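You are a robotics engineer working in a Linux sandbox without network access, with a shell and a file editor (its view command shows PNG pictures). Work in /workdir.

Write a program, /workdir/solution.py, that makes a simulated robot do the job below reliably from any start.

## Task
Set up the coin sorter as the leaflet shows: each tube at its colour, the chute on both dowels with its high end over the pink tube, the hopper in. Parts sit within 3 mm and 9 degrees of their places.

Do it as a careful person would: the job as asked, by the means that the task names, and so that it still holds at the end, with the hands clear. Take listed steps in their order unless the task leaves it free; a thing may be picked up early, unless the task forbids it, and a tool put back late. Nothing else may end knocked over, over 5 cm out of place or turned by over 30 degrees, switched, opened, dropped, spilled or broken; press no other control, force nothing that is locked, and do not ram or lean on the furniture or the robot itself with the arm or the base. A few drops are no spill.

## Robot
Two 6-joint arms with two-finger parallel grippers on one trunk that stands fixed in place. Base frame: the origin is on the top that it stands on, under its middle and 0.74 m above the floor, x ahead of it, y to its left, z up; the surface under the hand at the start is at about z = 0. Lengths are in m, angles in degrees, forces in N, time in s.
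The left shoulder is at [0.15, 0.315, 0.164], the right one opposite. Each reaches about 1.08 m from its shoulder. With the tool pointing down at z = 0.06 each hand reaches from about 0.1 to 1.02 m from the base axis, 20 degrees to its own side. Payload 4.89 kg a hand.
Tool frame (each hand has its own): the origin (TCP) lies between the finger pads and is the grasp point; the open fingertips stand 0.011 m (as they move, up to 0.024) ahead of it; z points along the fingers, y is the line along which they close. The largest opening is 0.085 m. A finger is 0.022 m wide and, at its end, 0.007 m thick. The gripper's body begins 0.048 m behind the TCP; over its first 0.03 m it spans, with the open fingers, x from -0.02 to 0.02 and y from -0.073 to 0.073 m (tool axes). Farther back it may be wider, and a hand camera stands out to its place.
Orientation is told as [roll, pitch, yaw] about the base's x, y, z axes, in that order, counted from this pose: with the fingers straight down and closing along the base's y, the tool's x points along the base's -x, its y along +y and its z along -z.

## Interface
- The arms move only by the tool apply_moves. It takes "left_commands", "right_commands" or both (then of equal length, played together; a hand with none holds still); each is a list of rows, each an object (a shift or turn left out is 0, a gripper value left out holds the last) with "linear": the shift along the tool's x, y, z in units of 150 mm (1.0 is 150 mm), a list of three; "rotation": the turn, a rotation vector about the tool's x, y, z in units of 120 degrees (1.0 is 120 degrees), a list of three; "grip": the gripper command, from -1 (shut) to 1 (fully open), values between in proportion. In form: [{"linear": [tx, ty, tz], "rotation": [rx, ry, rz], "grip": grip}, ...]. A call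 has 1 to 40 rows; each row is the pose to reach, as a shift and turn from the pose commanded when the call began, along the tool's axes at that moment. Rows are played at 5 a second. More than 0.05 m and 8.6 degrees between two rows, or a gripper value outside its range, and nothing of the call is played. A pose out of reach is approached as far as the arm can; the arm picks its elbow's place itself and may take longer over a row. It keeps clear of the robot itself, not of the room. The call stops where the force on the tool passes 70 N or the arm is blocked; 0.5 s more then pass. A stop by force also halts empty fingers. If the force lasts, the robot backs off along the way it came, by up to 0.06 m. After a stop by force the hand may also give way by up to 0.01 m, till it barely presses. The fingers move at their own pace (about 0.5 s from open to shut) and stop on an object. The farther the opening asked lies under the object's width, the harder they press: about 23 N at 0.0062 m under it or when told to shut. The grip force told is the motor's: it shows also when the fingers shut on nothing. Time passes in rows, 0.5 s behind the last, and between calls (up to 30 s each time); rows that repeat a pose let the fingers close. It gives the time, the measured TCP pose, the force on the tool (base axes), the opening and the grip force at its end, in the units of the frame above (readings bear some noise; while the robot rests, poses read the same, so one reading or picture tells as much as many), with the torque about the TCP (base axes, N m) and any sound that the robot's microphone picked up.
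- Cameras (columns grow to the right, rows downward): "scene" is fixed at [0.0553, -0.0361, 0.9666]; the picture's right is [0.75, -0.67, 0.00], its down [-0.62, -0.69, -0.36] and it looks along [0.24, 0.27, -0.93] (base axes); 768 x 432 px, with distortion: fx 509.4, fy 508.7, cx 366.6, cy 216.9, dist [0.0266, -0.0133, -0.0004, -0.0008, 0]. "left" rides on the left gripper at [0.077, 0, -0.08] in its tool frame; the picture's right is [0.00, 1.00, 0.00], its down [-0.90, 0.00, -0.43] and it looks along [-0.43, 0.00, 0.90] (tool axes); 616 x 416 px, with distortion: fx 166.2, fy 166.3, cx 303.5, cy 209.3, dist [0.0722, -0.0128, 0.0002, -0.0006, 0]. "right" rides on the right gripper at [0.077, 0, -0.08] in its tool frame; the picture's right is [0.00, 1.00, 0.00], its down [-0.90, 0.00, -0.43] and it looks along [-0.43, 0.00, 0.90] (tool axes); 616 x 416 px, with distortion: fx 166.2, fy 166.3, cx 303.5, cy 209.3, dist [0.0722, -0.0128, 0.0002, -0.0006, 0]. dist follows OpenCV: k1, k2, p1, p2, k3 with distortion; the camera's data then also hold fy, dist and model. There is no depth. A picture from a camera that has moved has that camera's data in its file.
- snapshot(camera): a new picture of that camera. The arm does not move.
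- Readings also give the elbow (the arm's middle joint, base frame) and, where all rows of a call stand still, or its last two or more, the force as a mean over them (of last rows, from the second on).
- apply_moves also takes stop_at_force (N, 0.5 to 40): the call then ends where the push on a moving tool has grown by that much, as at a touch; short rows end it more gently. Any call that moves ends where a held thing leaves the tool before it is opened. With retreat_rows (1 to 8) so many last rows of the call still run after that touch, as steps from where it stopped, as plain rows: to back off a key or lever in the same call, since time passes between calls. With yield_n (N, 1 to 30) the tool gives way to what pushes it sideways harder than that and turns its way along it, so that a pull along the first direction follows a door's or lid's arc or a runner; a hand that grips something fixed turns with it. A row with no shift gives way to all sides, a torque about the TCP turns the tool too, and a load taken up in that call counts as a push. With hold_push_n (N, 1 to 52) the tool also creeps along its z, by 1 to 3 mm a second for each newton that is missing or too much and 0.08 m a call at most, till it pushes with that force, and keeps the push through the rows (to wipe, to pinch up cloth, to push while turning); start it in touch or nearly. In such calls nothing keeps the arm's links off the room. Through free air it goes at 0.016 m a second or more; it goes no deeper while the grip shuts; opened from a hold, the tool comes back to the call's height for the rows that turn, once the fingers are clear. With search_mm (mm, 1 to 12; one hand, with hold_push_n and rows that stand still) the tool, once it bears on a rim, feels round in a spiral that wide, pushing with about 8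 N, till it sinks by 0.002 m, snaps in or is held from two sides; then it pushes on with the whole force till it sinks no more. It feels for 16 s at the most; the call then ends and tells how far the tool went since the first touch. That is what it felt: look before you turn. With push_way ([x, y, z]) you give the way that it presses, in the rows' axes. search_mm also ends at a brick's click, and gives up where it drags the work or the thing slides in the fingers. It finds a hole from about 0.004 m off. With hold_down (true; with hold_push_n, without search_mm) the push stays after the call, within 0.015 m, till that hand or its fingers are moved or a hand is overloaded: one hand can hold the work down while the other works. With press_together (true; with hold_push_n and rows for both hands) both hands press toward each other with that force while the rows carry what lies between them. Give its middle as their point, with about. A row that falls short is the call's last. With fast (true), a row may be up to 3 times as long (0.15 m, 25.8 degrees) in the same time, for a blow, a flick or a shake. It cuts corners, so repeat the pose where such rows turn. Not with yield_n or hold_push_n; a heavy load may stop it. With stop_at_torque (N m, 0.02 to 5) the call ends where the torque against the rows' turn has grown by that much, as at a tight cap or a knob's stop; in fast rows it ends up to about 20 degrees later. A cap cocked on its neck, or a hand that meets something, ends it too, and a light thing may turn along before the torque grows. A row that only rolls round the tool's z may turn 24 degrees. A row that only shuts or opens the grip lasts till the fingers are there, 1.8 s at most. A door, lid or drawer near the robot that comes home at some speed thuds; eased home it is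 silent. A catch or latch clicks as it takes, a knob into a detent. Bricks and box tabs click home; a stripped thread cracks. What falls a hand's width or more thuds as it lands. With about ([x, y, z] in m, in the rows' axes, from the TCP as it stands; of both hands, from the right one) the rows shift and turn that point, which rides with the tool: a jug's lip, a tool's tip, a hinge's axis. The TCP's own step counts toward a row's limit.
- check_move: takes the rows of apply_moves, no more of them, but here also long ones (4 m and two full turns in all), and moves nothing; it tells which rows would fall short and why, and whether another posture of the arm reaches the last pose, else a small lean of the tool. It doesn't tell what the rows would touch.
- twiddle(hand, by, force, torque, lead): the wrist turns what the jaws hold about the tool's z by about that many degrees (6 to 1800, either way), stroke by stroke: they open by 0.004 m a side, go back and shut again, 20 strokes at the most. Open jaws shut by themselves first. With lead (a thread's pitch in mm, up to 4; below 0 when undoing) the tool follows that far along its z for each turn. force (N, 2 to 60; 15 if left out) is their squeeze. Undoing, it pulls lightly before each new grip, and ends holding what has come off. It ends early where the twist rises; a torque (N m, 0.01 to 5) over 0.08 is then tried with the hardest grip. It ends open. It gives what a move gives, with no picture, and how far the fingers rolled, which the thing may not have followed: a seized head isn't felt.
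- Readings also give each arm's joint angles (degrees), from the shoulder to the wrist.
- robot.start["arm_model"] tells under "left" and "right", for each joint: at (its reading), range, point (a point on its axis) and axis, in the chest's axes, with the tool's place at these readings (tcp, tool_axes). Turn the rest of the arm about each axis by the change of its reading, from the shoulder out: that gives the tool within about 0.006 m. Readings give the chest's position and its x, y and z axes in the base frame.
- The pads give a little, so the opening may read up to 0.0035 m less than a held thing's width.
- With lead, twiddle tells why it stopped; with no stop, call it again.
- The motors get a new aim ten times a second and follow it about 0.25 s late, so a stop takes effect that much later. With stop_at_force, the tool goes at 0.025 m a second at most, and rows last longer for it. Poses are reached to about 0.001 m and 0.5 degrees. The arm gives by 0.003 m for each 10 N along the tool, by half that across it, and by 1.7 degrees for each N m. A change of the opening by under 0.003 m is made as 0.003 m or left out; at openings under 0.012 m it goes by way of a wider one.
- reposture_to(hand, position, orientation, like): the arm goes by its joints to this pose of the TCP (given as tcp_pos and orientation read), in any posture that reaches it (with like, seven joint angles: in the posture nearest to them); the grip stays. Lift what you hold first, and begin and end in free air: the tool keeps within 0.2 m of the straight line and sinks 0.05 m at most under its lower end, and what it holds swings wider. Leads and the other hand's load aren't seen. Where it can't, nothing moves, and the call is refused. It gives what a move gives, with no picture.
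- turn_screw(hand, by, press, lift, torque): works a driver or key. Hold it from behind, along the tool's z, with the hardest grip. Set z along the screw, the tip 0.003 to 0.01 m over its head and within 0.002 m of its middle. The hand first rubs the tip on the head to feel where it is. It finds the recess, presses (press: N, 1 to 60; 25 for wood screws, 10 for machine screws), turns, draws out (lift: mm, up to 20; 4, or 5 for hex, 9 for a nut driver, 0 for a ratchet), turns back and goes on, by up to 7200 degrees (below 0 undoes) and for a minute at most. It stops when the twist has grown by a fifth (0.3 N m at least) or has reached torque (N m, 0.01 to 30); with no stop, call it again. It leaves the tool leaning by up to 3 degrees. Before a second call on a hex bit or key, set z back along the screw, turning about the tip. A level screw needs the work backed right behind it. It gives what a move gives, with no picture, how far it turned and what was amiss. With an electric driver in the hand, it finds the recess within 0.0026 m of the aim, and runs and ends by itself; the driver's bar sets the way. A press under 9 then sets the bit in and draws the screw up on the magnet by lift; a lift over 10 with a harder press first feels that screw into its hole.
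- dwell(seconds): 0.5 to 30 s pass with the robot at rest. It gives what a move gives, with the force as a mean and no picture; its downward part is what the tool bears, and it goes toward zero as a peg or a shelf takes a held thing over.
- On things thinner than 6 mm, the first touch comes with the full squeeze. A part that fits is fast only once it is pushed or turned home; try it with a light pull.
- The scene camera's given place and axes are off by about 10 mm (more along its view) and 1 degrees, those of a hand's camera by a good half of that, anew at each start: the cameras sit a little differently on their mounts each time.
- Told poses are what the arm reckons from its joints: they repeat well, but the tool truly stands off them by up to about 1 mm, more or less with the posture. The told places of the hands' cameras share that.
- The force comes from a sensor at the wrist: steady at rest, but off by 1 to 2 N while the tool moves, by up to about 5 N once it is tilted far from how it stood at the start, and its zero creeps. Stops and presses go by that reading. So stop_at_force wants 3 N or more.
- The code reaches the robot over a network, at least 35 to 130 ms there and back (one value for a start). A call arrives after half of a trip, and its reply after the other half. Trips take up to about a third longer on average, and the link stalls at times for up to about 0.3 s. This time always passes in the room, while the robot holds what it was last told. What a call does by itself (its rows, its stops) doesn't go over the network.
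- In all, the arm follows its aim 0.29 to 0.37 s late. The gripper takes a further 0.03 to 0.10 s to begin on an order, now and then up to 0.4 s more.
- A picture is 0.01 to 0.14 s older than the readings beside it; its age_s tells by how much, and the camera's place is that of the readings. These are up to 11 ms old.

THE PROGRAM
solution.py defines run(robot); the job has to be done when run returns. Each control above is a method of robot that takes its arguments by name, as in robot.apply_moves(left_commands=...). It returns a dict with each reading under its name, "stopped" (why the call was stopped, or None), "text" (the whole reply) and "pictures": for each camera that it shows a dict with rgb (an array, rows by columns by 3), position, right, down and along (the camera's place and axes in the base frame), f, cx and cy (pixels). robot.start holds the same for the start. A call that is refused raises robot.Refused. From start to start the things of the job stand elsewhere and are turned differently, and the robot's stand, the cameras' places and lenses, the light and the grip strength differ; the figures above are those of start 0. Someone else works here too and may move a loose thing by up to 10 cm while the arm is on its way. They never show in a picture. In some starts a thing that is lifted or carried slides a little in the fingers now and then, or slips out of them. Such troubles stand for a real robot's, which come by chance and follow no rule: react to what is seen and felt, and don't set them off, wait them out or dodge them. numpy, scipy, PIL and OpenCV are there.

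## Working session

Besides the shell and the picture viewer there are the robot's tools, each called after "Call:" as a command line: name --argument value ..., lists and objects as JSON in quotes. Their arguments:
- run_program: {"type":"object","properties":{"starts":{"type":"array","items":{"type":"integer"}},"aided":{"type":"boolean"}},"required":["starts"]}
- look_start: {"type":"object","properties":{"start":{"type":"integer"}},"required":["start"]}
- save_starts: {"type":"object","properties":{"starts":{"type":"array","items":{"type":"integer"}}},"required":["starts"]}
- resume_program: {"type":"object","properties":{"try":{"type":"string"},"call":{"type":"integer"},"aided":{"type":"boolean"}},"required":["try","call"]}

Start 0 reads:
time_s: 0.0
left_tcp_pos: [0.3554, 0.4962, 0.256]
left_orientation: [0.0, 0.0, 0.0]
left_contact_force: [0.0, 0.0, 0.0]
left_ft_torque: [0.0, 0.0, 0.0]
left_gripper_width: 0.0851
left_grasp_force: 0.1
left_joint angles: [-40.5, -30.7, 0.0, 125.3, 94.7, 90.0, -40.6]
left_elbow: [-0.0999, 0.2739, 0.5301]
right_tcp_pos: [0.4745, 0.0097, 0.2835]
right_orientation: [0.0, 0.0, 0.1]
right_contact_force: [0.0, 0.0, 0.0]
right_ft_torque: [0.0, 0.0, 0.0]
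right_gripper_width: 0.0851
right_grasp_force: 0.2
right_joint angles: [33.0, 12.7, 0.0, 85.1, 97.7, 90.0, 32.9]
right_elbow: [0.1339, -0.363, 0.5791]
chest position: [0.0001, 0.0001, 0.164]
chest axes: [[1.0, 0.0, 0.0], [0.0, 1.0, 0.0], [0.0, 0.0, 1.0]]
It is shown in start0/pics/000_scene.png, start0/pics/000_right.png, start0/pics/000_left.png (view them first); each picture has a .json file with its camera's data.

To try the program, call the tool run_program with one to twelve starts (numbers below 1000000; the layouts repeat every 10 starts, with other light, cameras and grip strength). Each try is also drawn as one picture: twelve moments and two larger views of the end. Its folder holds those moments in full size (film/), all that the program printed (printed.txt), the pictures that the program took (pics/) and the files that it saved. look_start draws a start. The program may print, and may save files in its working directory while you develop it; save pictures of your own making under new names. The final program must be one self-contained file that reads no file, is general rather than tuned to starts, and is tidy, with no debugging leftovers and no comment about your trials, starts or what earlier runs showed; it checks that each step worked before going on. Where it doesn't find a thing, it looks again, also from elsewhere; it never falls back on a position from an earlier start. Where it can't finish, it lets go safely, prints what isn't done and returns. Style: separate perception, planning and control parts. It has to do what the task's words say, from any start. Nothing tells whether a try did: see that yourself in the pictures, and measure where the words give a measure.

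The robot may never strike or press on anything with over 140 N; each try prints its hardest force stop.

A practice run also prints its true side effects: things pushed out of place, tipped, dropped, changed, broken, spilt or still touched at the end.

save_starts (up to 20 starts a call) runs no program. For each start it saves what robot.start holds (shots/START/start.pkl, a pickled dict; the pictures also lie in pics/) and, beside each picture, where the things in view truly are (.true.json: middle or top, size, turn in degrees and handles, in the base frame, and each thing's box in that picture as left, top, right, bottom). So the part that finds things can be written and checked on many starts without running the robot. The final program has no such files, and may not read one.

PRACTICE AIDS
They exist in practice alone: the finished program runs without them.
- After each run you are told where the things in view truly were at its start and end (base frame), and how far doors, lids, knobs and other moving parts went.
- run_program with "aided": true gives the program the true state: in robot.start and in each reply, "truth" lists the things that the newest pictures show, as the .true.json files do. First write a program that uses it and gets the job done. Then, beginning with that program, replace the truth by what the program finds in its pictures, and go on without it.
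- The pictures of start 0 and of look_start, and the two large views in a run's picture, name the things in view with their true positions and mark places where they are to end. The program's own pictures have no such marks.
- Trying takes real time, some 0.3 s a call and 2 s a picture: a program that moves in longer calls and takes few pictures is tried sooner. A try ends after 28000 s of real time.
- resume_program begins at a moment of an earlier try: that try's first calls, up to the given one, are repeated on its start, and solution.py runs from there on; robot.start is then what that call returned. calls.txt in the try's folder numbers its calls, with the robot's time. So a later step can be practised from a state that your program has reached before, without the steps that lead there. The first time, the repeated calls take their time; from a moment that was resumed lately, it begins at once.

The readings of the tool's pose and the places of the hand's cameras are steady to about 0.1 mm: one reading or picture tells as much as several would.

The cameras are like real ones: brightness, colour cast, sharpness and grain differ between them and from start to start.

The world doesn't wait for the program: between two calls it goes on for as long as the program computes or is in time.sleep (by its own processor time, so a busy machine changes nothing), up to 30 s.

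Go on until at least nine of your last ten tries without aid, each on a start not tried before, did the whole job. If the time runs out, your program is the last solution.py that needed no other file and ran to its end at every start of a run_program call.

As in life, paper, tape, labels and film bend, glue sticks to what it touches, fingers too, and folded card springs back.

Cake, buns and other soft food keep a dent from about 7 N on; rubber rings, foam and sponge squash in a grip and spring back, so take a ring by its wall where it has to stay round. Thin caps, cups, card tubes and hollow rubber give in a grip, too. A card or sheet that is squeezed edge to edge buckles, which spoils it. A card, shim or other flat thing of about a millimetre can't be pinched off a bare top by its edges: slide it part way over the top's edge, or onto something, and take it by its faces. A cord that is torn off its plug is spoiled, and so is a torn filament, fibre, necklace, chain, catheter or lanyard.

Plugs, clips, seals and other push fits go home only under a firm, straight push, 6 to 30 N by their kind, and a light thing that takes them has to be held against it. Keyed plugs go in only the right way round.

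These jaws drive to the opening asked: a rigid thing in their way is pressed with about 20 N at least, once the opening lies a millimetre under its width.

```bash
cd /workdir; ls -laR . | head -50; cat start0/pics/*.json; nproc; python3 -V; pip list 2>/dev/null | head -50
```

```text
.:
total 16
drwxr-xr-x  4 agent agent 4096 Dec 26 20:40 .
drwxr-xr-x 22 root  root  4096 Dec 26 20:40 ..
drwxr-xr-x  2 agent agent 4096 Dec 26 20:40 pics
drwxr-xr-x  3 agent agent 4096 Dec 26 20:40 start0

./pics:
total 8
drwxr-xr-x 2 agent agent 4096 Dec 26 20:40 .
drwxr-xr-x 4 agent agent 4096 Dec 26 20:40 ..

./start0:
total 12
drwxr-xr-x 3 agent agent 4096 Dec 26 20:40 .
drwxr-xr-x 4 agent agent 4096 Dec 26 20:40 ..
drwxr-xr-x 2 agent agent 4096 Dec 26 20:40 pics

./start0/pics:
total 1188
drwxr-xr-x 2 agent agent   4096 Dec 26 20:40 .
drwxr-xr-x 3 agent agent   4096 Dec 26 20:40 ..
-rw-r--r-- 1 agent agent    274 Jan  1  1970 000_left.json
-rw-r--r-- 1 agent agent 331751 Jan  1  1970 000_left.png
-rw-r--r-- 1 agent agent    274 Jan  1  1970 000_right.json
-rw-r--r-- 1 agent agent 332583 Jan  1  1970 000_right.png
-rw-r--r-- 1 agent agent    277 Jan  1  1970 000_scene.json
-rw-r--r-- 1 agent agent 527734 Jan  1  1970 000_scene.png
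{"position": [0.2782, 0.4969, 0.3357], "right": [0.0011, 1.0, 0.0014], "down": [0.9021, -0.0016, 0.4315], "along": [0.4315, 0.0008, -0.9021], "f": 166.2, "cx": 303.5, "cy": 209.3, "fy": 166.3, "dist": [0.0722, -0.0128, 0.0002, -0.0006, 0], "model": "radial", "age_s": 0.032}{"position": [0.3981, 0.0088, 0.3637], "right": [-0.0022, 1.0, 0.0013], "down": [0.9026, 0.0014, 0.4305], "along": [0.4305, 0.0021, -0.9026], "f": 166.2, "cx": 303.5, "cy": 209.3, "fy": 166.3, "dist": [0.0722, -0.0128, 0.0002, -0.0006, 0], "model": "radial", "age_s": 0.026}{"position": [0.0553, -0.0361, 0.9666], "right": [0.7457, -0.6663, 0.0], "down": [-0.6203, -0.6942, -0.365], "along": [0.2432, 0.2722, -0.931], "f": 509.4, "cx": 366.6, "cy": 216.9, "fy": 508.7, "dist": [0.0266, -0.0133, -0.0004, -0.0008, 0], "model": "radial", "age_s": 0.018}2
Python 3.13.15
```

View /workdir/start0/pics/000_scene.png

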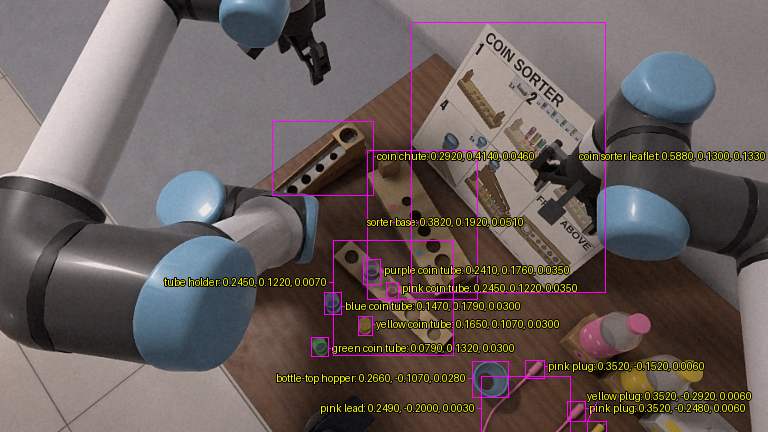

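View /workdir/start0/pics/000_right.png

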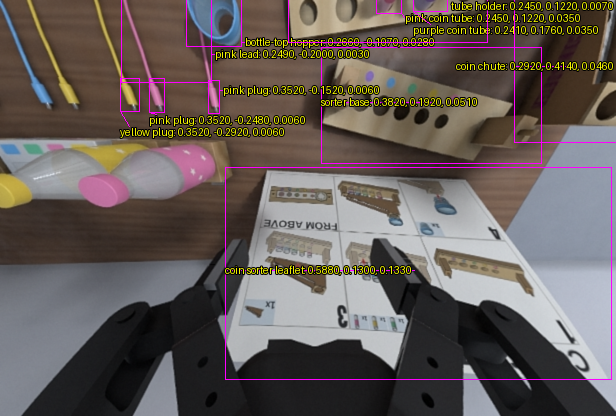

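View /workdir/start0/pics/000_left.png

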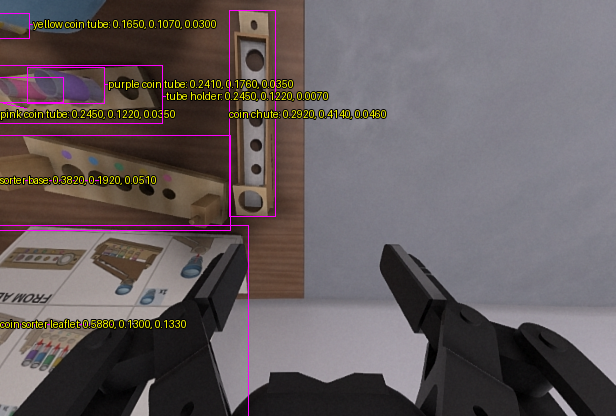

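Call:
save_starts --starts '[0,1,2,3,4,5,6,7,8,9,10,11,12,13,14,15,16,17,18,19]'

```text
shots/0: start.pkl, pics/000_scene.true.json, pics/000_right.true.json, pics/000_left.true.json
shots/1: start.pkl, pics/000_scene.true.json, pics/000_right.true.json, pics/000_left.true.json
shots/2: start.pkl, pics/000_scene.true.json, pics/000_right.true.json, pics/000_left.true.json
shots/3: start.pkl, pics/000_scene.true.json, pics/000_right.true.json, pics/000_left.true.json
shots/4: start.pkl, pics/000_scene.true.json, pics/000_right.true.json, pics/000_left.true.json
shots/5: start.pkl, pics/000_scene.true.json, pics/000_right.true.json, pics/000_left.true.json
shots/6: start.pkl, pics/000_scene.true.json, pics/000_right.true.json, pics/000_left.true.json
shots/7: start.pkl, pics/000_scene.true.json, pics/000_right.true.json, pics/000_left.true.json
shots/8: start.pkl, pics/000_scene.true.json, pics/000_right.true.json, pics/000_left.true.json
shots/9: start.pkl, pics/000_scene.true.json, pics/000_right.true.json, pics/000_left.true.json
shots/10: start.pkl, pics/000_scene.true.json, pics/000_right.true.json, pics/000_left.true.json
shots/11: start.pkl, pics/000_scene.true.json, pics/000_right.true.json, pics/000_left.true.json
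shots/12: start.pkl, pics/000_scene.true.json, pics/000_right.true.json, pics/000_left.true.json
shots/13: start.pkl, pics/000_scene.true.json, pics/000_right.true.json, pics/000_left.true.json
shots/14: start.pkl, pics/000_scene.true.json, pics/000_right.true.json, pics/000_left.true.json
shots/15: start.pkl, pics/000_scene.true.json, pics/000_right.true.json, pics/000_left.true.json
shots/16: start.pkl, pics/000_scene.true.json, pics/000_right.true.json, pics/000_left.true.json
shots/17: start.pkl, pics/000_scene.true.json, pics/000_right.true.json, pics/000_left.true.json
shots/18: start.pkl, pics/000_scene.true.json, pics/000_right.true.json, pics/000_left.true.json
shots/19: start.pkl, pics/000_scene.true.json, pics/000_right.true.json, pics/000_left.true.json
```

Call:
look_start --start 1

```text
time_s: 0.0
left_tcp_pos: [0.4146, 0.6309, 0.3576]
left_orientation: [0.1, -0.1, -0.1]
left_contact_force: [0.0, 0.0, 0.0]
left_ft_torque: [0.0, 0.0, 0.0]
left_gripper_width: 0.0853
left_grasp_force: 0.1
left_joint angles: [-49.7, -13.9, 0.0, 100.5, 86.8, 90.0, -49.8]
left_elbow: [-0.0009, 0.338, 0.577]
right_tcp_pos: [0.3864, 0.0439, 0.3472]
right_orientation: [0.0, 0.0, 0.0]
right_contact_force: [0.0, 0.0, 0.0]
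right_ft_torque: [0.0, 0.0, 0.0]
right_gripper_width: 0.0853
right_grasp_force: 0.0
right_joint angles: [41.2, 8.0, 0.0, 81.4, 89.4, 90.0, 41.2]
right_elbow: [0.1002, -0.3762, 0.5848]
chest position: [-0.0001, 0.0, 0.1641]
chest axes: [[1.0, 0.0, 0.0], [0.0, 1.0, 0.0], [0.0, 0.0, 1.0]]
pictures: runs/002_start1/pics/000_scene.png, runs/002_start1/pics/000_right.png, runs/002_start1/pics/000_left.png
```

```bash
cd /workdir; ls -R shots/0 runs; cat shots/0/pics/000_scene.true.json; echo; python3 -c "
import pickle
d=pickle.load(open('shots/0/start.pkl','rb'))
for k,v in d.items():
    if k=='pictures':
        for c,p in v.items(): print(c,{a:(b if a!='rgb' else b.shape) for a,b in p.items()})
    else: print(k,v)
"; python3 -c "import cv2,scipy,numpy,PIL;print(cv2.__version__,scipy.__version__,numpy.__version__,PIL.__version__)"; python3 -c "import matplotlib; print(matplotlib.__version__)"; free -g
```

```text
runs:
002_start1

runs/002_start1:
pics

runs/002_start1/pics:
000_left.json
000_left.png
000_right.json
000_right.png
000_scene.json
000_scene.png

shots/0:
pics
start.pkl

shots/0/pics:
000_left.json
000_left.png
000_left.true.json
000_right.json
000_right.png
000_right.true.json
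000_scene.json
000_scene.png
000_scene.true.json
{"time_s": 0.0, "things": [{"name": "sorter base", "centre": [0.382, 0.192, 0.051], "size": [0.29, 0.09, 0.102], "yaw": -104.0, "tilt": 0, "foot_top_z": [0.0, 0.102], "box": [367, 150, 477, 299]}, {"name": "pink coin tube", "centre": [0.245, 0.122, 0.035], "size": [0.021, 0.021, 0.06], "yaw": 95.0, "tilt": 0, "foot_top_z": [0.005, 0.065], "box": [386, 282, 398, 300]}, {"name": "yellow coin tube", "centre": [0.165, 0.107, 0.03], "size": [0.023, 0.023, 0.06], "yaw": -1.0, "tilt": 0, "foot_top_z": [0.0, 0.06], "box": [358, 316, 372, 335]}, {"name": "green coin tube", "centre": [0.079, 0.132, 0.03], "size": [0.025, 0.025, 0.06], "yaw": 46.0, "tilt": 0, "foot_top_z": [0.0, 0.06], "box": [311, 337, 328, 356]}, {"name": "blue coin tube", "centre": [0.147, 0.179, 0.03], "size": [0.028, 0.028, 0.06], "yaw": 100.0, "tilt": 0, "foot_top_z": [0.0, 0.06], "box": [324, 292, 341, 314]}, {"name": "purple coin tube", "centre": [0.241, 0.176, 0.035], "size": [0.03, 0.03, 0.06], "yaw": 95.0, "tilt": 0, "foot_top_z": [0.005, 0.065], "box": [363, 259, 380, 284]}, {"name": "coin chute", "centre": [0.292, 0.414, 0.046], "size": [0.284, 0.048, 0.092], "yaw": 176.0, "tilt": 0, "foot_top_z": [0.0, 0.092], "box": [272, 121, 373, 195]}, {"name": "bottle-top hopper", "centre": [0.266, -0.107, 0.028], "size": [0.058, 0.058, 0.055], "yaw": 90.0, "tilt": 0, "foot_top_z": [0.0, 0.055], "box": [472, 361, 508, 397]}, {"name": "coin sorter leaflet", "centre": [0.588, 0.13, 0.133], "size": [0.42, 0.193, 0.265], "yaw": -94.0, "tilt": 0, "foot_top_z": [0.0, 0.265], "box": [411, 22, 605, 292]}, {"name": "pink plug", "centre": [0.352, -0.152, 0.006], "size": [0.012, 0.012, 0.046], "yaw": -90.0, "tilt": 90, "foot_top_z": [0.0, 0.012], "box": [525, 360, 544, 378]},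 {"name": "tube holder", "centre": [0.245, 0.122, 0.007], "size": [0.27, 0.048, 0.014], "yaw": -85.0, "tilt": 0, "foot_top_z": [0.0, 0.014], "box": [333, 240, 453, 355]}, {"name": "pink plug", "centre": [0.352, -0.248, 0.006], "size": [0.012, 0.012, 0.046], "yaw": -90.0, "tilt": 90, "foot_top_z": [0.0, 0.012], "box": [567, 401, 585, 421]}, {"name": "pink lead", "centre": [0.249, -0.2, 0.003], "corners": [[0.197, -0.169, 0.002], [0.192, -0.229, 0.002], [0.331, -0.248, 0.006], [0.331, -0.152, 0.006]], "top_z": 0.006, "box": [481, 376, 570, 445]}, {"name": "yellow plug", "centre": [0.352, -0.292, 0.006], "size": [0.012, 0.012, 0.046], "yaw": -90.0, "tilt": 90, "foot_top_z": [0.0, 0.012], "box": [587, 421, 606, 442]}]}
stopped None
text time_s: 0.0
left_tcp_pos: [0.3554, 0.4962, 0.256]
left_orientation: [0.0, 0.0, 0.0]
left_contact_force: [0.0, 0.0, 0.0]
left_ft_torque: [0.0, 0.0, 0.0]
left_gripper_width: 0.0851
left_grasp_force: 0.1
left_joint angles: [-40.5, -30.7, 0.0, 125.3, 94.7, 90.0, -40.6]
left_elbow: [-0.0999, 0.2739, 0.5301]
right_tcp_pos: [0.4745, 0.0097, 0.2835]
right_orientation: [0.0, 0.0, 0.1]
right_contact_force: [0.0, 0.0, 0.0]
right_ft_torque: [0.0, 0.0, 0.0]
right_gripper_width: 0.0851
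right_grasp_force: 0.2
right_joint angles: [33.0, 12.7, 0.0, 85.1, 97.7, 90.0, 32.9]
right_elbow: [0.1339, -0.363, 0.5791]
chest position: [0.0001, 0.0001, 0.164]
chest axes: [[1.0, 0.0, 0.0], [0.0, 1.0, 0.0], [0.0, 0.0, 1.0]]
time_s 0.0
left_tcp_pos [0.3554, 0.4962, 0.256]
left_orientation [0.0, 0.0, 0.0]
left_contact_force [0.0, 0.0, 0.0]
left_ft_torque [0.0, 0.0, 0.0]
left_gripper_width 0.0851
left_grasp_force 0.1
left_joint angles [-40.5, -30.7, 0.0, 125.3, 94.7, 90.0, -40.6]
left_elbow [-0.0999, 0.2739, 0.5301]
right_tcp_pos [0.4745, 0.0097, 0.2835]
right_orientation [0.0, 0.0, 0.1]
right_contact_force [0.0, 0.0, 0.0]
right_ft_torque [0.0, 0.0, 0.0]
right_gripper_width 0.0851
right_grasp_force 0.2
right_joint angles [33.0, 12.7, 0.0, 85.1, 97.7, 90.0, 32.9]
right_elbow [0.1339, -0.363, 0.5791]
chest position [0.0001, 0.0001, 0.164]
chest axes [[1.0, 0.0, 0.0], [0.0, 1.0, 0.0], [0.0, 0.0, 1.0]]
scene {'position': array([ 0.0553, -0.0361,  0.9666]), 'right': array([ 0.7457, -0.6663,  0.    ]), 'down': array([-0.6203, -0.6942, -0.365 ]), 'along': array([ 0.2432,  0.2722, -0.931 ]), 'f': 509.4, 'cx': 366.6, 'cy': 216.9, 'fy': 508.7, 'dist': array([ 0.0266, -0.0133, -0.0004, -0.0008,  0.    ]), 'model': 'radial', 'age_s': 0.018, 'rgb': (432, 768, 3)}
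right {'position': array([0.3981, 0.0088, 0.3637]), 'right': array([-0.0022,  1.    ,  0.0013]), 'down': array([0.9026, 0.0014, 0.4305]), 'along': array([ 0.4305,  0.0021, -0.9026]), 'f': 166.2, 'cx': 303.5, 'cy': 209.3, 'fy': 166.3, 'dist': array([ 0.0722, -0.0128,  0.0002, -0.0006,  0.    ]), 'model': 'radial', 'age_s': 0.026, 'rgb': (416, 616, 3)}
left {'position': array([0.2782, 0.4969, 0.3357]), 'right': array([0.0011, 1.    , 0.0014]), 'down': array([ 0.9021, -0.0016,  0.4315]), 'along': array([ 4.315e-01,  8.000e-04, -9.021e-01]), 'f': 166.2, 'cx': 303.5, 'cy': 209.3, 'fy': 166.3, 'dist': array([ 0.0722, -0.0128,  0.0002, -0.0006,  0.    ]), 'model': 'radial', 'age_s': 0.032, 'rgb': (416, 616, 3)}
arm_model {'left': {'at': [-40.55, -30.68, 0.0, 125.29, 94.65, 89.97, -40.58], 'range': [[-170.0, 170.0], [-95.0, 112.0], [0.0, 0.0], [2.0, 164.0], [-66.0, 273.0], [-170.0, 170.0], [-175.0, 175.0]], 'point': [[0.06, 0.42, 0.0], [0.1497, 0.3151, 0.0], [0.1497, 0.3151, 0.0], [-0.1002, 0.2737, 0.3655], [0.1967, 0.5277, 0.334], [0.2792, 0.4312, 0.334], [0.3553, 0.4962, 0.2341]], 'axis': [[0.0, 0.0, -1.0], [-0.6501, 0.7599, 0.0], [0.0, 0.0, 0.0], [-0.6501, 0.7599, 0.0], [0.6501, -0.7599, 0.0], [0.7599, 0.6501, 0.0007], [-0.0009, -0.0001, 1.0]], 'slides': [False, False, False, False, False, False, False], 'tcp': [0.3554, 0.4962, 0.0921], 'tool_axes': [[-1.0, 0.0005, -0.0009], [0.0005, 1.0, 0.0001], [0.0009, 0.0001, -1.0]]}, 'right': {'at': [33.05, 12.69, 0.0, 85.06, 97.74, 90.0, 32.91], 'range': [[-170.0, 170.0], [-95.0, 112.0], [0.0, 0.0], [2.0, 164.0], [-66.0, 273.0], [-170.0, 170.0], [-175.0, 175.0]], 'point': [[0.06, -0.42, 0.0], [-0.0153, -0.3043, 0.0], [-0.0153, -0.3043, 0.0], [0.1345, -0.3632, 0.4146], [0.46, -0.1514, 0.3618], [0.3908, -0.0449, 0.3618], [0.4746, 0.0096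, 0.2617]], 'axis': [[0.0, 0.0, 1.0], [-0.5454, 0.8382, 0.0], [0.0, 0.0, 0.0], [-0.5454, 0.8382, 0.0], [0.5454, -0.8382, 0.0], [-0.8382, -0.5454, 0.0002], [-0.0002, -0.0002, -1.0]], 'slides': [False, False, False, False, False, False, False], 'tcp': [0.4746, 0.0096, 0.1197], 'tool_axes': [[-1.0, -0.0024, 0.0002], [-0.0024, 1.0, -0.0002], [-0.0002, -0.0002, -1.0]]}}
4.12.0 1.16.1 2.3.5 12.3.0
               total        used        free      shared  buff/cache   available
Mem:               3           0           3           0           0           3
Swap:              0           0           0Traceback (most recent call last):
  File "<string>", line 1, in <module>
    import matplotlib; print(matplotlib.__version__)
    ^^^^^^^^^^^^^^^^^
ModuleNotFoundError: No module named 'matplotlib'
```

View /workdir/runs/002_start1/pics/000_scene.png

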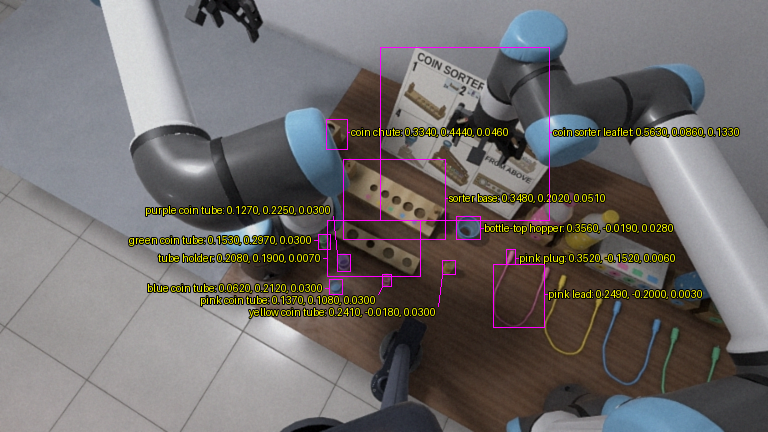

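```bash
cd /workdir; mkdir -p dev; cat > dev/lay.py <<'E'
import json,pickle,cv2,numpy as np
for s in range(20):
    th={}
    for c in ['scene','left','right']:
        for t in json.load(open(f'shots/{s}/pics/000_{c}.true.json'))['things']:
            th[t['name']+(str(t['centre']) if 'plug' in t['name'] else '')]=t
    d=pickle.load(open(f'shots/{s}/start.pkl','rb'))
    print('START',s,d['left_tcp_pos'],d['right_tcp_pos'],d['pictures']['scene']['position'],d['pictures']['scene']['f'],d['pictures']['left']['f'],d['pictures']['right']['f'], d['chest position'], d['arm_model']['left']['point'][0])
    if s<12:
      for n,t in sorted(th.items()):
        if 'plug' in n or 'lead' in n: continue
        print('   ',n,t['centre'],t.get('size'),t.get('yaw'),t.get('tilt'),{k:v for k,v in t.items() if k not in('name','centre','size','yaw','tilt','box','foot_top_z')})
ims=[cv2.imread(f'shots/{s}/pics/000_scene.png') for s in range(10)]
cv2.imwrite('dev/a.png',np.vstack([np.hstack(ims[i:i+2]) for i in range(0,6,2)]))
cv2.imwrite('dev/b.png',np.vstack([np.hstack(ims[i:i+2]) for i in range(6,10,2)]))
E
python3 dev/lay.py
```

```text
START 0 [0.3554, 0.4962, 0.256] [0.4745, 0.0097, 0.2835] [ 0.0553 -0.0361  0.9666] 509.4 166.2 166.2 [0.0001, 0.0001, 0.164] [0.06, 0.42, 0.0]
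    blue coin tube [0.147, 0.179, 0.03] [0.028, 0.028, 0.06] 100.0 0 {}
    bottle-top hopper [0.266, -0.107, 0.028] [0.058, 0.058, 0.055] 90.0 0 {}
    coin chute [0.292, 0.414, 0.046] [0.284, 0.048, 0.092] 176.0 0 {}
    coin sorter leaflet [0.588, 0.13, 0.133] [0.42, 0.193, 0.265] -94.0 0 {}
    green coin tube [0.079, 0.132, 0.03] [0.025, 0.025, 0.06] 46.0 0 {}
    pink coin tube [0.245, 0.122, 0.035] [0.021, 0.021, 0.06] 95.0 0 {}
    purple coin tube [0.241, 0.176, 0.035] [0.03, 0.03, 0.06] 95.0 0 {}
    sorter base [0.382, 0.192, 0.051] [0.29, 0.09, 0.102] -104.0 0 {}
    tube holder [0.245, 0.122, 0.007] [0.27, 0.048, 0.014] -85.0 0 {}
    yellow coin tube [0.165, 0.107, 0.03] [0.023, 0.023, 0.06] -1.0 0 {}
START 1 [0.4146, 0.6309, 0.3576] [0.3864, 0.0439, 0.3472] [-0.0765  0.0498  1.056 ] 401.0 166.2 166.2 [-0.0001, 0.0, 0.1641] [0.06, 0.42, 0.0]
    blue coin tube [0.062, 0.212, 0.03] [0.028, 0.028, 0.06] 63.0 0 {}
    bottle-top hopper [0.356, -0.019, 0.028] [0.058, 0.058, 0.055] 54.0 0 {}
    coin chute [0.334, 0.444, 0.046] [0.284, 0.048, 0.092] 174.0 0 {}
    coin sorter leaflet [0.563, 0.086, 0.133] [0.42, 0.193, 0.265] -95.0 0 {}
    green coin tube [0.153, 0.297, 0.03] [0.025, 0.025, 0.06] -112.0 0 {}
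    pink coin tube [0.137, 0.108, 0.03] [0.021, 0.021, 0.06] 63.0 0 {}
    purple coin tube [0.127, 0.225, 0.03] [0.03, 0.03, 0.06] 142.0 0 {}
    sorter base [0.348, 0.202, 0.051] [0.29, 0.09, 0.102] -93.0 0 {}
    tube holder [0.208, 0.19, 0.007] [0.27, 0.048, 0.014] -90.0 0 {}
    yellow coin tube [0.241, -0.018, 0.03] [0.023, 0.023, 0.06] 115.0 0 {}
START 2 [0.4409, 0.4839, 0.2925] [0.383, 0.0645, 0.3413] [-0.1778 -0.2448  0.808 ] 527.9 166.2 166.2 [-0.0001, -0.0, 0.1641] [0.06, 0.42, 0.0]
    blue coin tube [0.127, 0.076, 0.03] [0.028, 0.028, 0.06] -156.0 0 {}
    bottle-top hopper [0.263, -0.064, 0.028] [0.058, 0.058, 0.055] -18.0 0 {}
    coin chute [0.303, 0.463, 0.046] [0.284, 0.048, 0.092] 149.0 0 {}
    coin sorter leaflet [0.595, 0.154, 0.133] [0.42, 0.193, 0.265] -85.0 0 {}
    green coin tube [0.227, 0.34, 0.03] [0.025, 0.025, 0.06] -2.0 0 {}
    pink coin tube [0.125, 0.161, 0.03] [0.021, 0.021, 0.06] 81.0 0 {}
    purple coin tube [0.157, 0.223, 0.03] [0.03, 0.03, 0.06] -88.0 0 {}
    sorter base [0.365, 0.194, 0.051] [0.29, 0.09, 0.102] -72.0 0 {}
    tube holder [0.208, 0.19, 0.007] [0.27, 0.048, 0.014] -90.0 0 {}
    yellow coin tube [0.213, 0.003, 0.03] [0.023, 0.023, 0.06] -24.0 0 {}
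START 3 [0.5095, 0.5636, 0.3393] [0.3851, 0.046, 0.3156] [-0.1128  0.1311  1.4224] 589.5 166.2 166.2 [0.0001, -0.0001, 0.1641] [0.06, 0.42, 0.0]
    blue coin tube [0.072, 0.178, 0.03] [0.028, 0.028, 0.06] 43.0 0 {}
    bottle-top hopper [0.248, -0.086, 0.028] [0.058, 0.058, 0.055] -64.0 0 {}
    coin chute [0.442, 0.41, 0.046] [0.284, 0.048, 0.092] 173.0 0 {}
    coin sorter leaflet [0.594, 0.137, 0.133] [0.42, 0.193, 0.265] -88.0 0 {}
    green coin tube [0.233, 0.338, 0.03] [0.025, 0.025, 0.06] -34.0 0 {}
    pink coin tube [0.201, 0.178, 0.035] [0.021, 0.021, 0.06] 92.0 0 {}
    purple coin tube [0.16, 0.224, 0.03] [0.03, 0.03, 0.06] 87.0 0 {}
    sorter base [0.342, 0.168, 0.051] [0.29, 0.09, 0.102] 97.0 0 {}
    tube holder [0.201, 0.178, 0.007] [0.27, 0.048, 0.014] -88.0 0 {}
    yellow coin tube [0.128, 0.149, 0.03] [0.023, 0.023, 0.06] -104.0 0 {}
START 4 [0.2956, 0.7699, 0.2977] [0.5607, 0.0212, 0.3061] [-0.0508 -0.1914  0.8714] 583.5 166.2 166.2 [-0.0001, 0.0001, 0.164] [0.06, 0.42, 0.0]
    blue coin tube [0.17, 0.181, 0.03] [0.028, 0.028, 0.06] -54.0 0 {}
    bottle-top hopper [0.121, 0.048, 0.028] [0.058, 0.058, 0.055] -160.0 0 {}
    coin chute [0.366, 0.493, 0.046] [0.284, 0.048, 0.092] -2.0 0 {}
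    coin sorter leaflet [0.567, 0.147, 0.133] [0.42, 0.193, 0.265] -88.0 0 {}
    green coin tube [0.187, 0.476, 0.03] [0.025, 0.025, 0.06] 84.0 0 {}
    pink coin tube [0.244, 0.233, 0.03] [0.021, 0.021, 0.06] 37.0 0 {}
    purple coin tube [0.141, 0.283, 0.03] [0.03, 0.03, 0.06] -43.0 0 {}
    sorter base [0.361, 0.271, 0.051] [0.29, 0.09, 0.102] 105.0 0 {}
    yellow coin tube [0.227, 0.056, 0.03] [0.023, 0.023, 0.06] 179.0 0 {}
START 5 [0.4098, 0.5878, 0.261] [0.4655, 0.0918, 0.3229] [-0.0185 -0.0063  1.069 ] 395.5 166.2 166.2 [-0.0001, 0.0, 0.1641] [0.06, 0.42, 0.0]
    blue coin tube [0.155, 0.204, 0.03] [0.028, 0.028, 0.06] -116.0 0 {}
    bottle-top hopper [0.263, -0.062, 0.028] [0.058, 0.058, 0.055] -118.0 0 {}
    coin chute [0.298, 0.455, 0.046] [0.284, 0.048, 0.092] 0.0 0 {}
    coin sorter leaflet [0.574, 0.096, 0.133] [0.42, 0.193, 0.265] -85.0 0 {}
    green coin tube [0.265, 0.397, 0.03] [0.025, 0.025, 0.06] -77.0 0 {}
    pink coin tube [0.228, 0.183, 0.035] [0.021, 0.021, 0.06] 86.0 0 {}
    purple coin tube [0.149, 0.292, 0.03] [0.03, 0.03, 0.06] -7.0 0 {}
    sorter base [0.352, 0.146, 0.051] [0.29, 0.09, 0.102] 98.0 0 {}
    tube holder [0.228, 0.183, 0.007] [0.27, 0.048, 0.014] -94.0 0 {}
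    yellow coin tube [0.051, 0.13, 0.03] [0.023, 0.023, 0.06] -82.0 0 {}
START 6 [0.1598, 0.8004, 0.297] [0.3868, 0.0319, 0.3136] [-0.1208  0.0702  0.8408] 284.0 166.2 166.2 [-0.0001, 0.0001, 0.164] [0.06, 0.42, 0.0]
    blue coin tube [0.262, 0.378, 0.035] [0.028, 0.028, 0.06] 92.0 0 {}
    bottle-top hopper [0.077, 0.24, 0.028] [0.058, 0.058, 0.055] -76.0 0 {}
    coin chute [0.386, 0.727, 0.046] [0.284, 0.048, 0.092] 176.0 0 {}
    green coin tube [0.256, 0.54, 0.035] [0.025, 0.025, 0.06] 92.0 0 {}
    pink coin tube [0.208, 0.595, 0.03] [0.021, 0.021, 0.06] 100.0 0 {}
    purple coin tube [0.143, 0.608, 0.03] [0.03, 0.03, 0.06] 106.0 0 {}
    sorter base [0.376, 0.48, 0.051] [0.29, 0.09, 0.102] -94.0 0 {}
    yellow coin tube [0.182, 0.384, 0.03] [0.023, 0.023, 0.06] -18.0 0 {}
START 7 [0.5386, 0.5743, 0.2955] [0.3853, 0.0498, 0.3233] [-0.0346  0.0493  1.0602] 388.5 166.2 166.2 [-0.0, -0.0, 0.164] [0.06, 0.42, 0.0]
    blue coin tube [0.082, 0.199, 0.03] [0.028, 0.028, 0.06] 155.0 0 {}
    bottle-top hopper [0.332, -0.076, 0.028] [0.058, 0.058, 0.055] 58.0 0 {}
    coin chute [0.377, 0.502, 0.046] [0.284, 0.048, 0.092] 104.0 0 {}
    coin sorter leaflet [0.566, 0.222, 0.133] [0.42, 0.193, 0.265] -93.0 0 {}
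    green coin tube [0.233, 0.449, 0.03] [0.025, 0.025, 0.06] 38.0 0 {}
    pink coin tube [0.234, 0.231, 0.03] [0.021, 0.021, 0.06] 24.0 0 {}
    purple coin tube [0.119, 0.252, 0.03] [0.03, 0.03, 0.06] -5.0 0 {}
    sorter base [0.355, 0.182, 0.051] [0.29, 0.09, 0.102] -99.0 0 {}
    tube holder [0.196, 0.232, 0.007] [0.27, 0.048, 0.014] -89.0 0 {}
    yellow coin tube [0.195, 0.045, 0.03] [0.023, 0.023, 0.06] -37.0 0 {}
START 8 [0.4988, 0.5345, 0.2929] [0.474, 0.0227, 0.3215] [-0.1135 -0.0361  1.3701] 599.1 166.2 166.2 [0.0001, 0.0002, 0.1639] [0.06, 0.42, 0.0]
    blue coin tube [0.123, 0.13, 0.03] [0.028, 0.028, 0.06] -86.0 0 {}
    bottle-top hopper [0.294, -0.058, 0.028] [0.058, 0.058, 0.055] -178.0 0 {}
    coin chute [0.306, 0.433, 0.046] [0.284, 0.048, 0.092] -178.0 0 {}
    coin sorter leaflet [0.525, 0.142, 0.133] [0.42, 0.193, 0.265] -87.0 0 {}
    green coin tube [0.124, 0.258, 0.03] [0.025, 0.025, 0.06] 106.0 0 {}
    pink coin tube [0.082, 0.197, 0.03] [0.021, 0.021, 0.06] 98.0 0 {}
    purple coin tube [0.215, 0.237, 0.035] [0.03, 0.03, 0.06] 91.0 0 {}
    sorter base [0.336, 0.214, 0.051] [0.29, 0.09, 0.102] -92.0 0 {}
    tube holder [0.215, 0.183, 0.007] [0.27, 0.048, 0.014] -89.0 0 {}
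    yellow coin tube [0.149, -0.004, 0.03] [0.023, 0.023, 0.06] -125.0 0 {}
START 9 [0.4585, 0.4882, 0.3544] [0.3847, 0.0548, 0.2913] [ 0.0263 -0.1894  0.8504] 408.8 166.2 166.2 [-0.0001, -0.0002, 0.164] [0.06, 0.42, 0.0]
    blue coin tube [0.266, 0.246, 0.03] [0.028, 0.028, 0.06] 178.0 0 {}
    bottle-top hopper [0.164, -0.051, 0.028] [0.058, 0.058, 0.055] -107.0 0 {}
    coin chute [0.372, 0.501, 0.046] [0.284, 0.048, 0.092] 99.0 0 {}
    coin sorter leaflet [0.586, 0.24, 0.133] [0.42, 0.193, 0.265] -87.0 0 {}
    green coin tube [0.066, 0.212, 0.03] [0.025, 0.025, 0.06] -175.0 0 {}
    pink coin tube [0.133, 0.281, 0.03] [0.021, 0.021, 0.06] -176.0 0 {}
    purple coin tube [0.208, 0.244, 0.035] [0.03, 0.03, 0.06] 90.0 0 {}
    sorter base [0.372, 0.108, 0.051] [0.29, 0.09, 0.102] -103.0 0 {}
    tube holder [0.208, 0.19, 0.007] [0.27, 0.048, 0.014] -90.0 0 {}
    yellow coin tube [0.259, -0.017, 0.03] [0.023, 0.023, 0.06] 163.0 0 {}
START 10 [0.4164, 0.5282, 0.2953] [0.4747, 0.0157, 0.259] [-0.0779 -0.1109  1.3204] 599.1 166.2 166.2 [-0.0001, -0.0001, 0.164] [0.06, 0.42, 0.0]
    blue coin tube [0.147, 0.179, 0.03] [0.028, 0.028, 0.06] 100.0 0 {}
    bottle-top hopper [0.266, -0.107, 0.028] [0.058, 0.058, 0.055] 90.0 0 {}
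    coin chute [0.292, 0.414, 0.046] [0.284, 0.048, 0.092] 176.0 0 {}
    coin sorter leaflet [0.588, 0.13, 0.133] [0.42, 0.193, 0.265] -94.0 0 {}
    green coin tube [0.079, 0.132, 0.03] [0.025, 0.025, 0.06] 46.0 0 {}
    pink coin tube [0.245, 0.122, 0.035] [0.021, 0.021, 0.06] 95.0 0 {}
    purple coin tube [0.241, 0.176, 0.035] [0.03, 0.03, 0.06] 95.0 0 {}
    sorter base [0.382, 0.192, 0.051] [0.29, 0.09, 0.102] -104.0 0 {}
    tube holder [0.245, 0.122, 0.007] [0.27, 0.048, 0.014] -85.0 0 {}
    yellow coin tube [0.165, 0.107, 0.03] [0.023, 0.023, 0.06] -1.0 0 {}
START 11 [0.4047, 0.4508, 0.2675] [0.467, 0.0827, 0.3249] [ 0.0445 -0.1031  1.0011] 544.8 166.2 166.2 [-0.0001, -0.0002, 0.164] [0.06, 0.42, 0.0]
    blue coin tube [0.062, 0.212, 0.03] [0.028, 0.028, 0.06] 63.0 0 {}
    bottle-top hopper [0.356, -0.019, 0.028] [0.058, 0.058, 0.055] 54.0 0 {}
    coin chute [0.334, 0.444, 0.046] [0.284, 0.048, 0.092] 174.0 0 {}
    coin sorter leaflet [0.563, 0.086, 0.133] [0.42, 0.193, 0.265] -95.0 0 {}
    pink coin tube [0.137, 0.108, 0.03] [0.021, 0.021, 0.06] 63.0 0 {}
    purple coin tube [0.127, 0.225, 0.03] [0.03, 0.03, 0.06] 142.0 0 {}
    sorter base [0.348, 0.202, 0.051] [0.29, 0.09, 0.102] -93.0 0 {}
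    tube holder [0.208, 0.19, 0.007] [0.27, 0.048, 0.014] -90.0 0 {}
    yellow coin tube [0.241, -0.018, 0.03] [0.023, 0.023, 0.06] 115.0 0 {}
START 12 [0.4366, 0.5558, 0.3227] [0.3882, 0.0063, 0.3482] [0.0462 0.0681 1.0338] 346.4 166.2 166.2 [0.0001, 0.0001, 0.1641] [0.06, 0.42, 0.0]
START 13 [0.4434, 0.5588, 0.349] [0.4681, 0.0782, 0.3598] [ 0.0884 -0.0694  1.0222] 423.0 166.2 166.2 [-0.0001, 0.0001, 0.1641] [0.06, 0.42, 0.0]
START 14 [0.2972, 0.7712, 0.3577] [0.4748, 0.0132, 0.276] [-0.5017 -0.4652  0.8281] 599.1 166.2 166.2 [0.0001, -0.0, 0.1639] [0.06, 0.42, 0.0]
START 15 [0.4845, 0.5226, 0.2776] [0.4648, 0.0934, 0.2712] [-0.0724 -0.1949  1.3653] 599.1 166.2 166.2 [-0.0, 0.0002, 0.1639] [0.06, 0.42, 0.0]
START 16 [0.2077, 0.9187, 0.2762] [0.4729, 0.0418, 0.3003] [-0.3557  1.1928  0.4073] 599.1 166.2 166.2 [0.0, -0.0001, 0.1641] [0.06, 0.42, 0.0]
START 17 [0.427, 0.5658, 0.2588] [0.3879, 0.0134, 0.3434] [-0.0053  0.0723  1.0617] 435.9 166.2 166.2 [-0.0, -0.0001, 0.1641] [0.06, 0.42, 0.0]
START 18 [0.3894, 0.4552, 0.2656] [0.3877, 0.0248, 0.3383] [-0.0658 -0.0347  0.9444] 403.9 166.2 166.2 [-0.0001, -0.0001, 0.1639] [0.06, 0.42, 0.0]
START 19 [0.4796, 0.6479, 0.2619] [0.4654, 0.0898, 0.3105] [0.0851 0.059  1.0263] 379.8 166.2 166.2 [-0.0001, 0.0001, 0.1638] [0.06, 0.42, 0.0]
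```

View /workdir/dev/a.png

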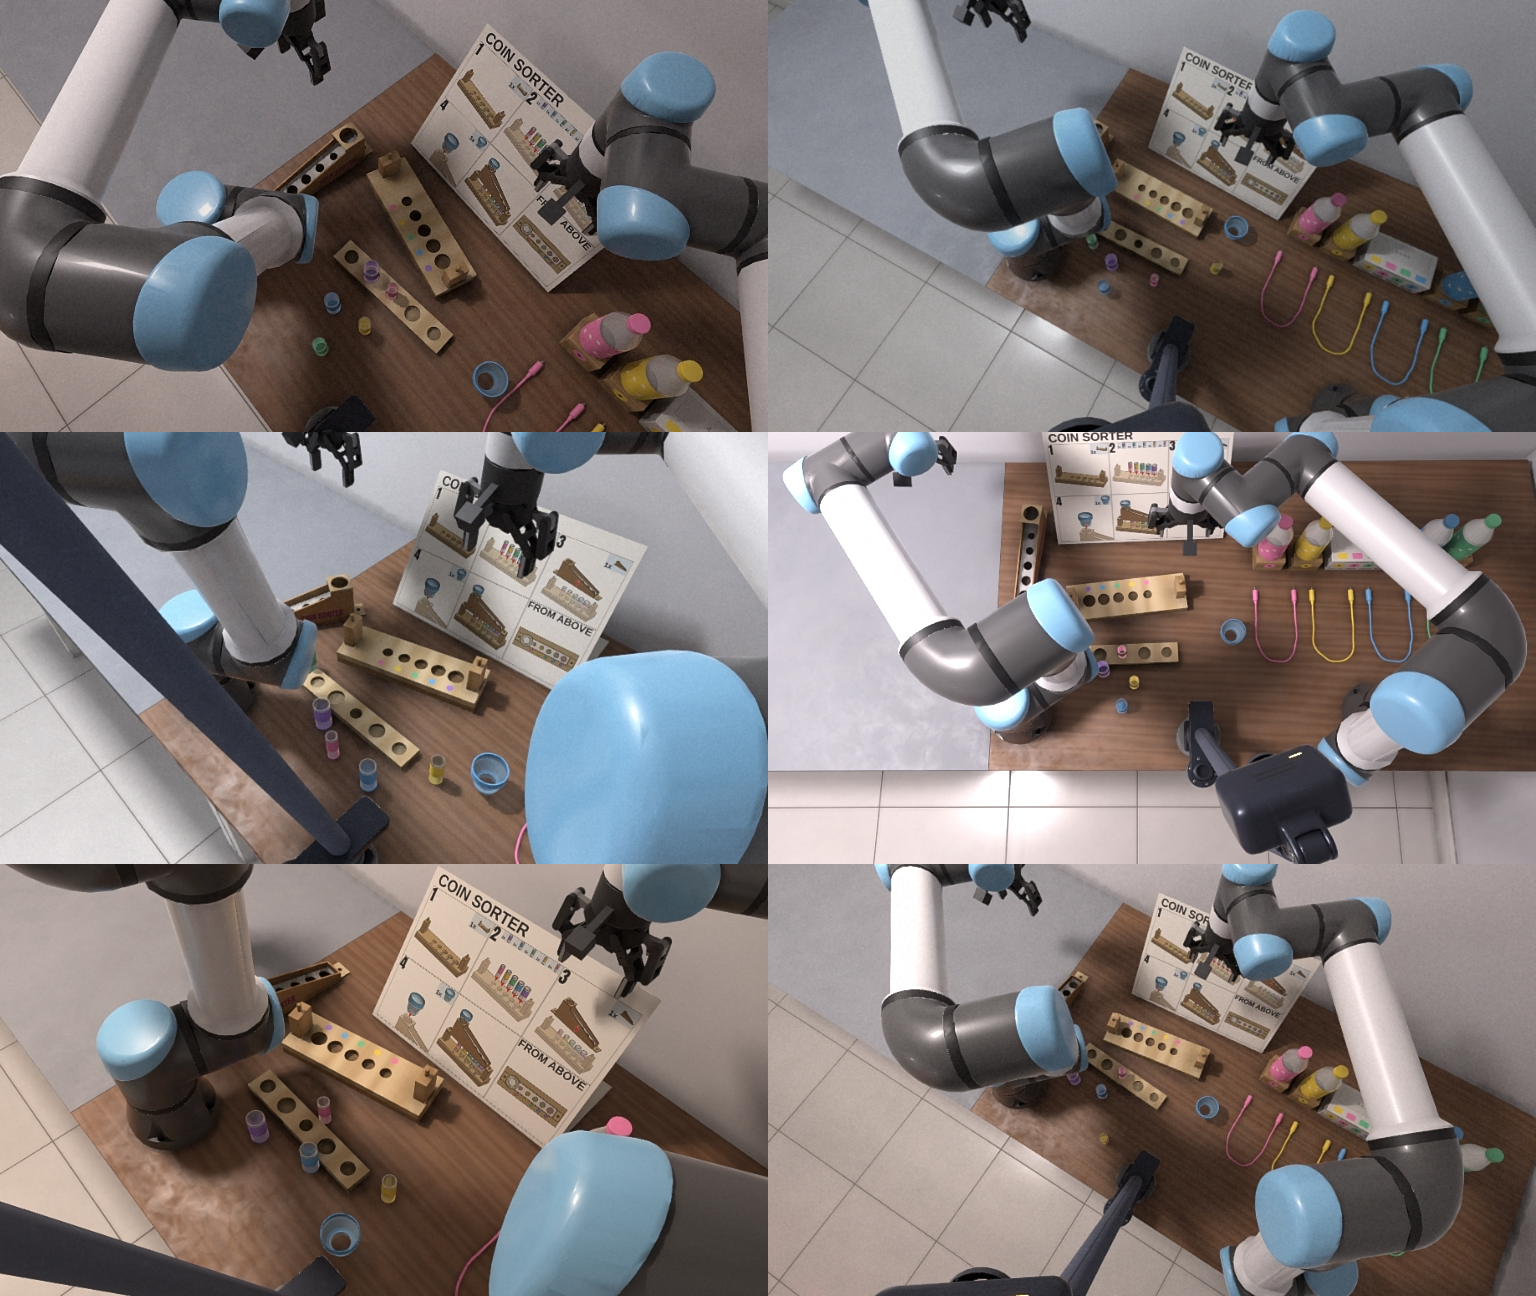

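View /workdir/dev/b.png

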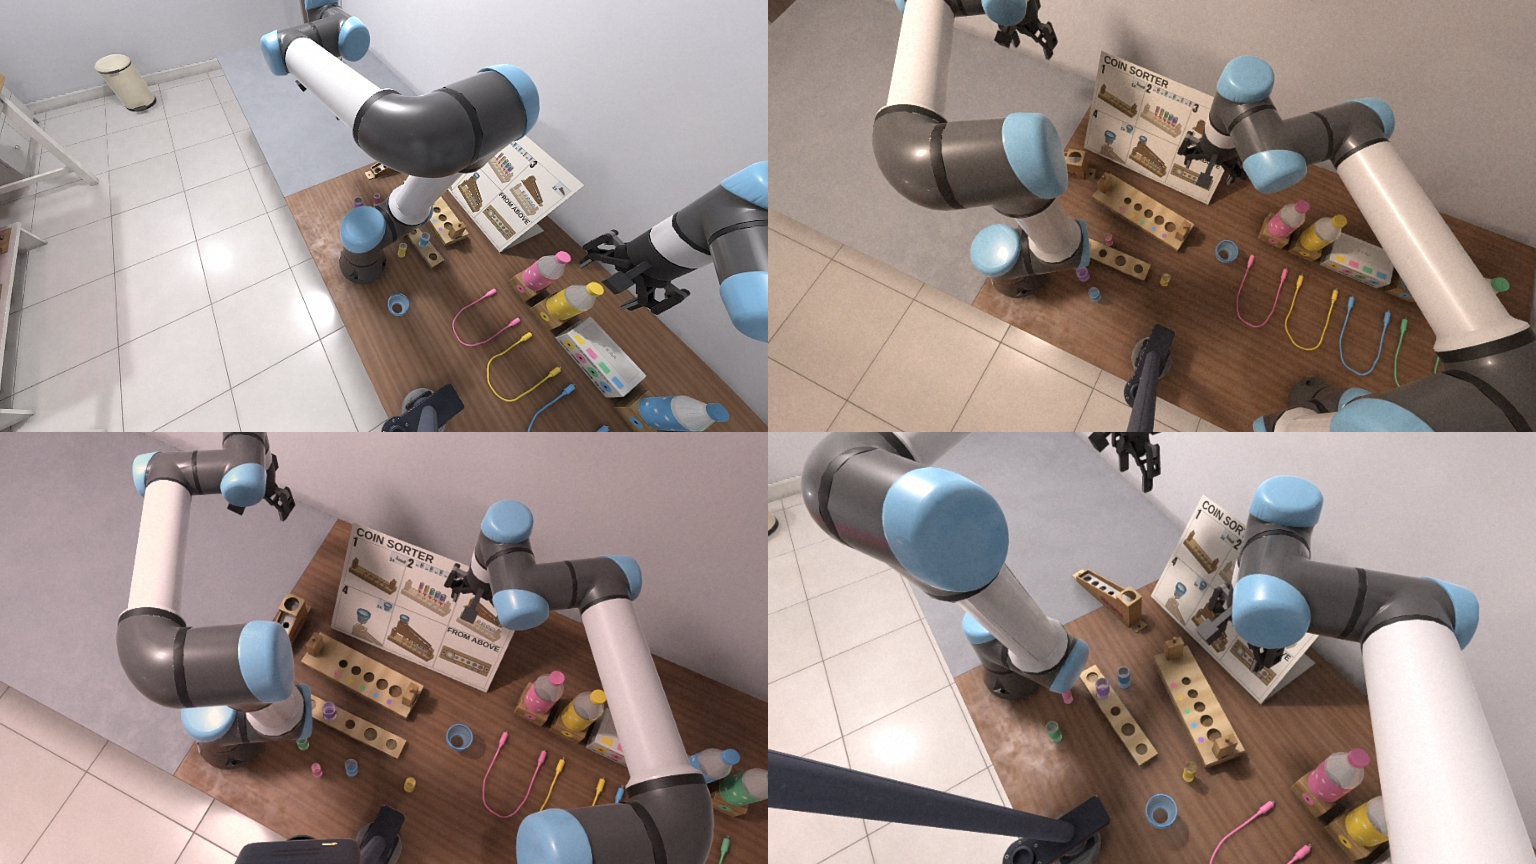

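```bash
cd /workdir; cat > dev/lib0.py <<'E'
import numpy as np, pickle, time, cv2
from scipy.spatial.transform import Rotation as Rot
R0=np.diag([-1.,1.,-1.])
def rpy2R(o): return Rot.from_euler('xyz',o,degrees=True).as_matrix()@R0
class Arm:
    def __init__(s,robot,hand):
        s.robot=robot; s.h=hand; s.last=robot.start; s.sync(robot.start)
    def sync(s,r):
        s.p=np.array(r[s.h+'_tcp_pos']); s.R=rpy2R(r[s.h+'_orientation']); s.last=r
    def rows(s,p,R,grip=None,step=0.045,rstep=8):
        d=s.R.T@(np.array(p)-s.p); rv=Rot.from_matrix(s.R.T@R).as_rotvec(degrees=True)
        n=int(max(1,np.ceil(np.linalg.norm(d)/step),np.ceil(np.linalg.norm(rv)/rstep)))
        rows=[dict(linear=list(map(float,d*k/n/0.15)),rotation=list(map(float,rv*k/n/120))) for k in range(1,n+1)]
        if grip is not None:
            for r in rows: r['grip']=grip
        return rows
    def go(s,p,o,grip=None,step=0.045,**kw):
        R=rpy2R(o) if np.ndim(o)==1 else o
        t=time.time()
        r=s.robot.apply_moves(**{s.h+'_commands':s.rows(p,R,grip,step)},**kw)
        s.sync(r); print('go',s.h,np.round(p,4),o if np.ndim(o)==1 else '','->',r[s.h+'_tcp_pos'],r[s.h+'_orientation'],r['stopped'],list(r['pictures']),'t',r['time_s'],round(time.time()-t,2),r[s.h+'_joint angles'],r[s.h+'_contact_force'],r[s.h+'_gripper_width'])
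        return r
E
cat dev/lib0.py > solution.py; cat >> solution.py <<'E'
def run(robot):
    L=Arm(robot,'left');R=Arm(robot,'right')
    print([a for a in dir(robot) if not a.startswith('_')])
    log=[]
    def snap(c,tag):
        t=time.time(); r=robot.snapshot(camera=c); print(tag,time.time()-t,list(r.keys()),r['time_s']); log.append((tag,r))
    r=R.go([0.40,0.0,0.35],[0,0,0]); print(r['text'])
    r=L.go([0.3,0.75,0.35],[0,0,40])
    r=L.go([0.0,0.8,0.35],[0,0,90])
    snap('scene','scene')
    R.go([0.46,0.13,0.30],[0,-25,0]); snap('right','leaf0')
    R.go([0.46,0.03,0.25],[0,-25,0]); snap('right','leaf1')
    R.go([0.46,0.20,0.25],[0,-25,0]); snap('right','leaf2')
    R.go([0.44,0.13,0.16],[0,-25,0]); snap('right','leaf3')
    R.go([0.44,0.03,0.16],[0,-25,0]); snap('right','leaf4')
    R.go([0.40,0.19,0.15],[0,0,0]); snap('right','base0')
    R.go([0.40,0.19,0.14],[0,0,-14]); snap('right','base1')
    R.go([0.33,0.15,0.12],[0,0,0]); snap('right','tubes0')
    R.go([0.20,0.13,0.10],[0,0,0]); snap('right','tubes1')
    R.go([0.28,-0.107,0.09],[0,0,0]); snap('right','hop')
    R.go([0.28,0.1,0.2],[0,0,0]);
    R.go([0.30,0.41,0.13],[0,0,86]); snap('right','chute0')
    R.go([0.30,0.36,0.13],[0,0,86]); snap('right','chute1')
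    R.go([0.38,0.43,0.13],[0,0,86]); snap('right','chute2')
    R.go([0.3,0.25,0.25],[0,0,40]); snap('right','ov')
    snap('scene','scene2')
    pickle.dump(log,open('log.pkl','wb'))
E
```

```text
(no output)
```

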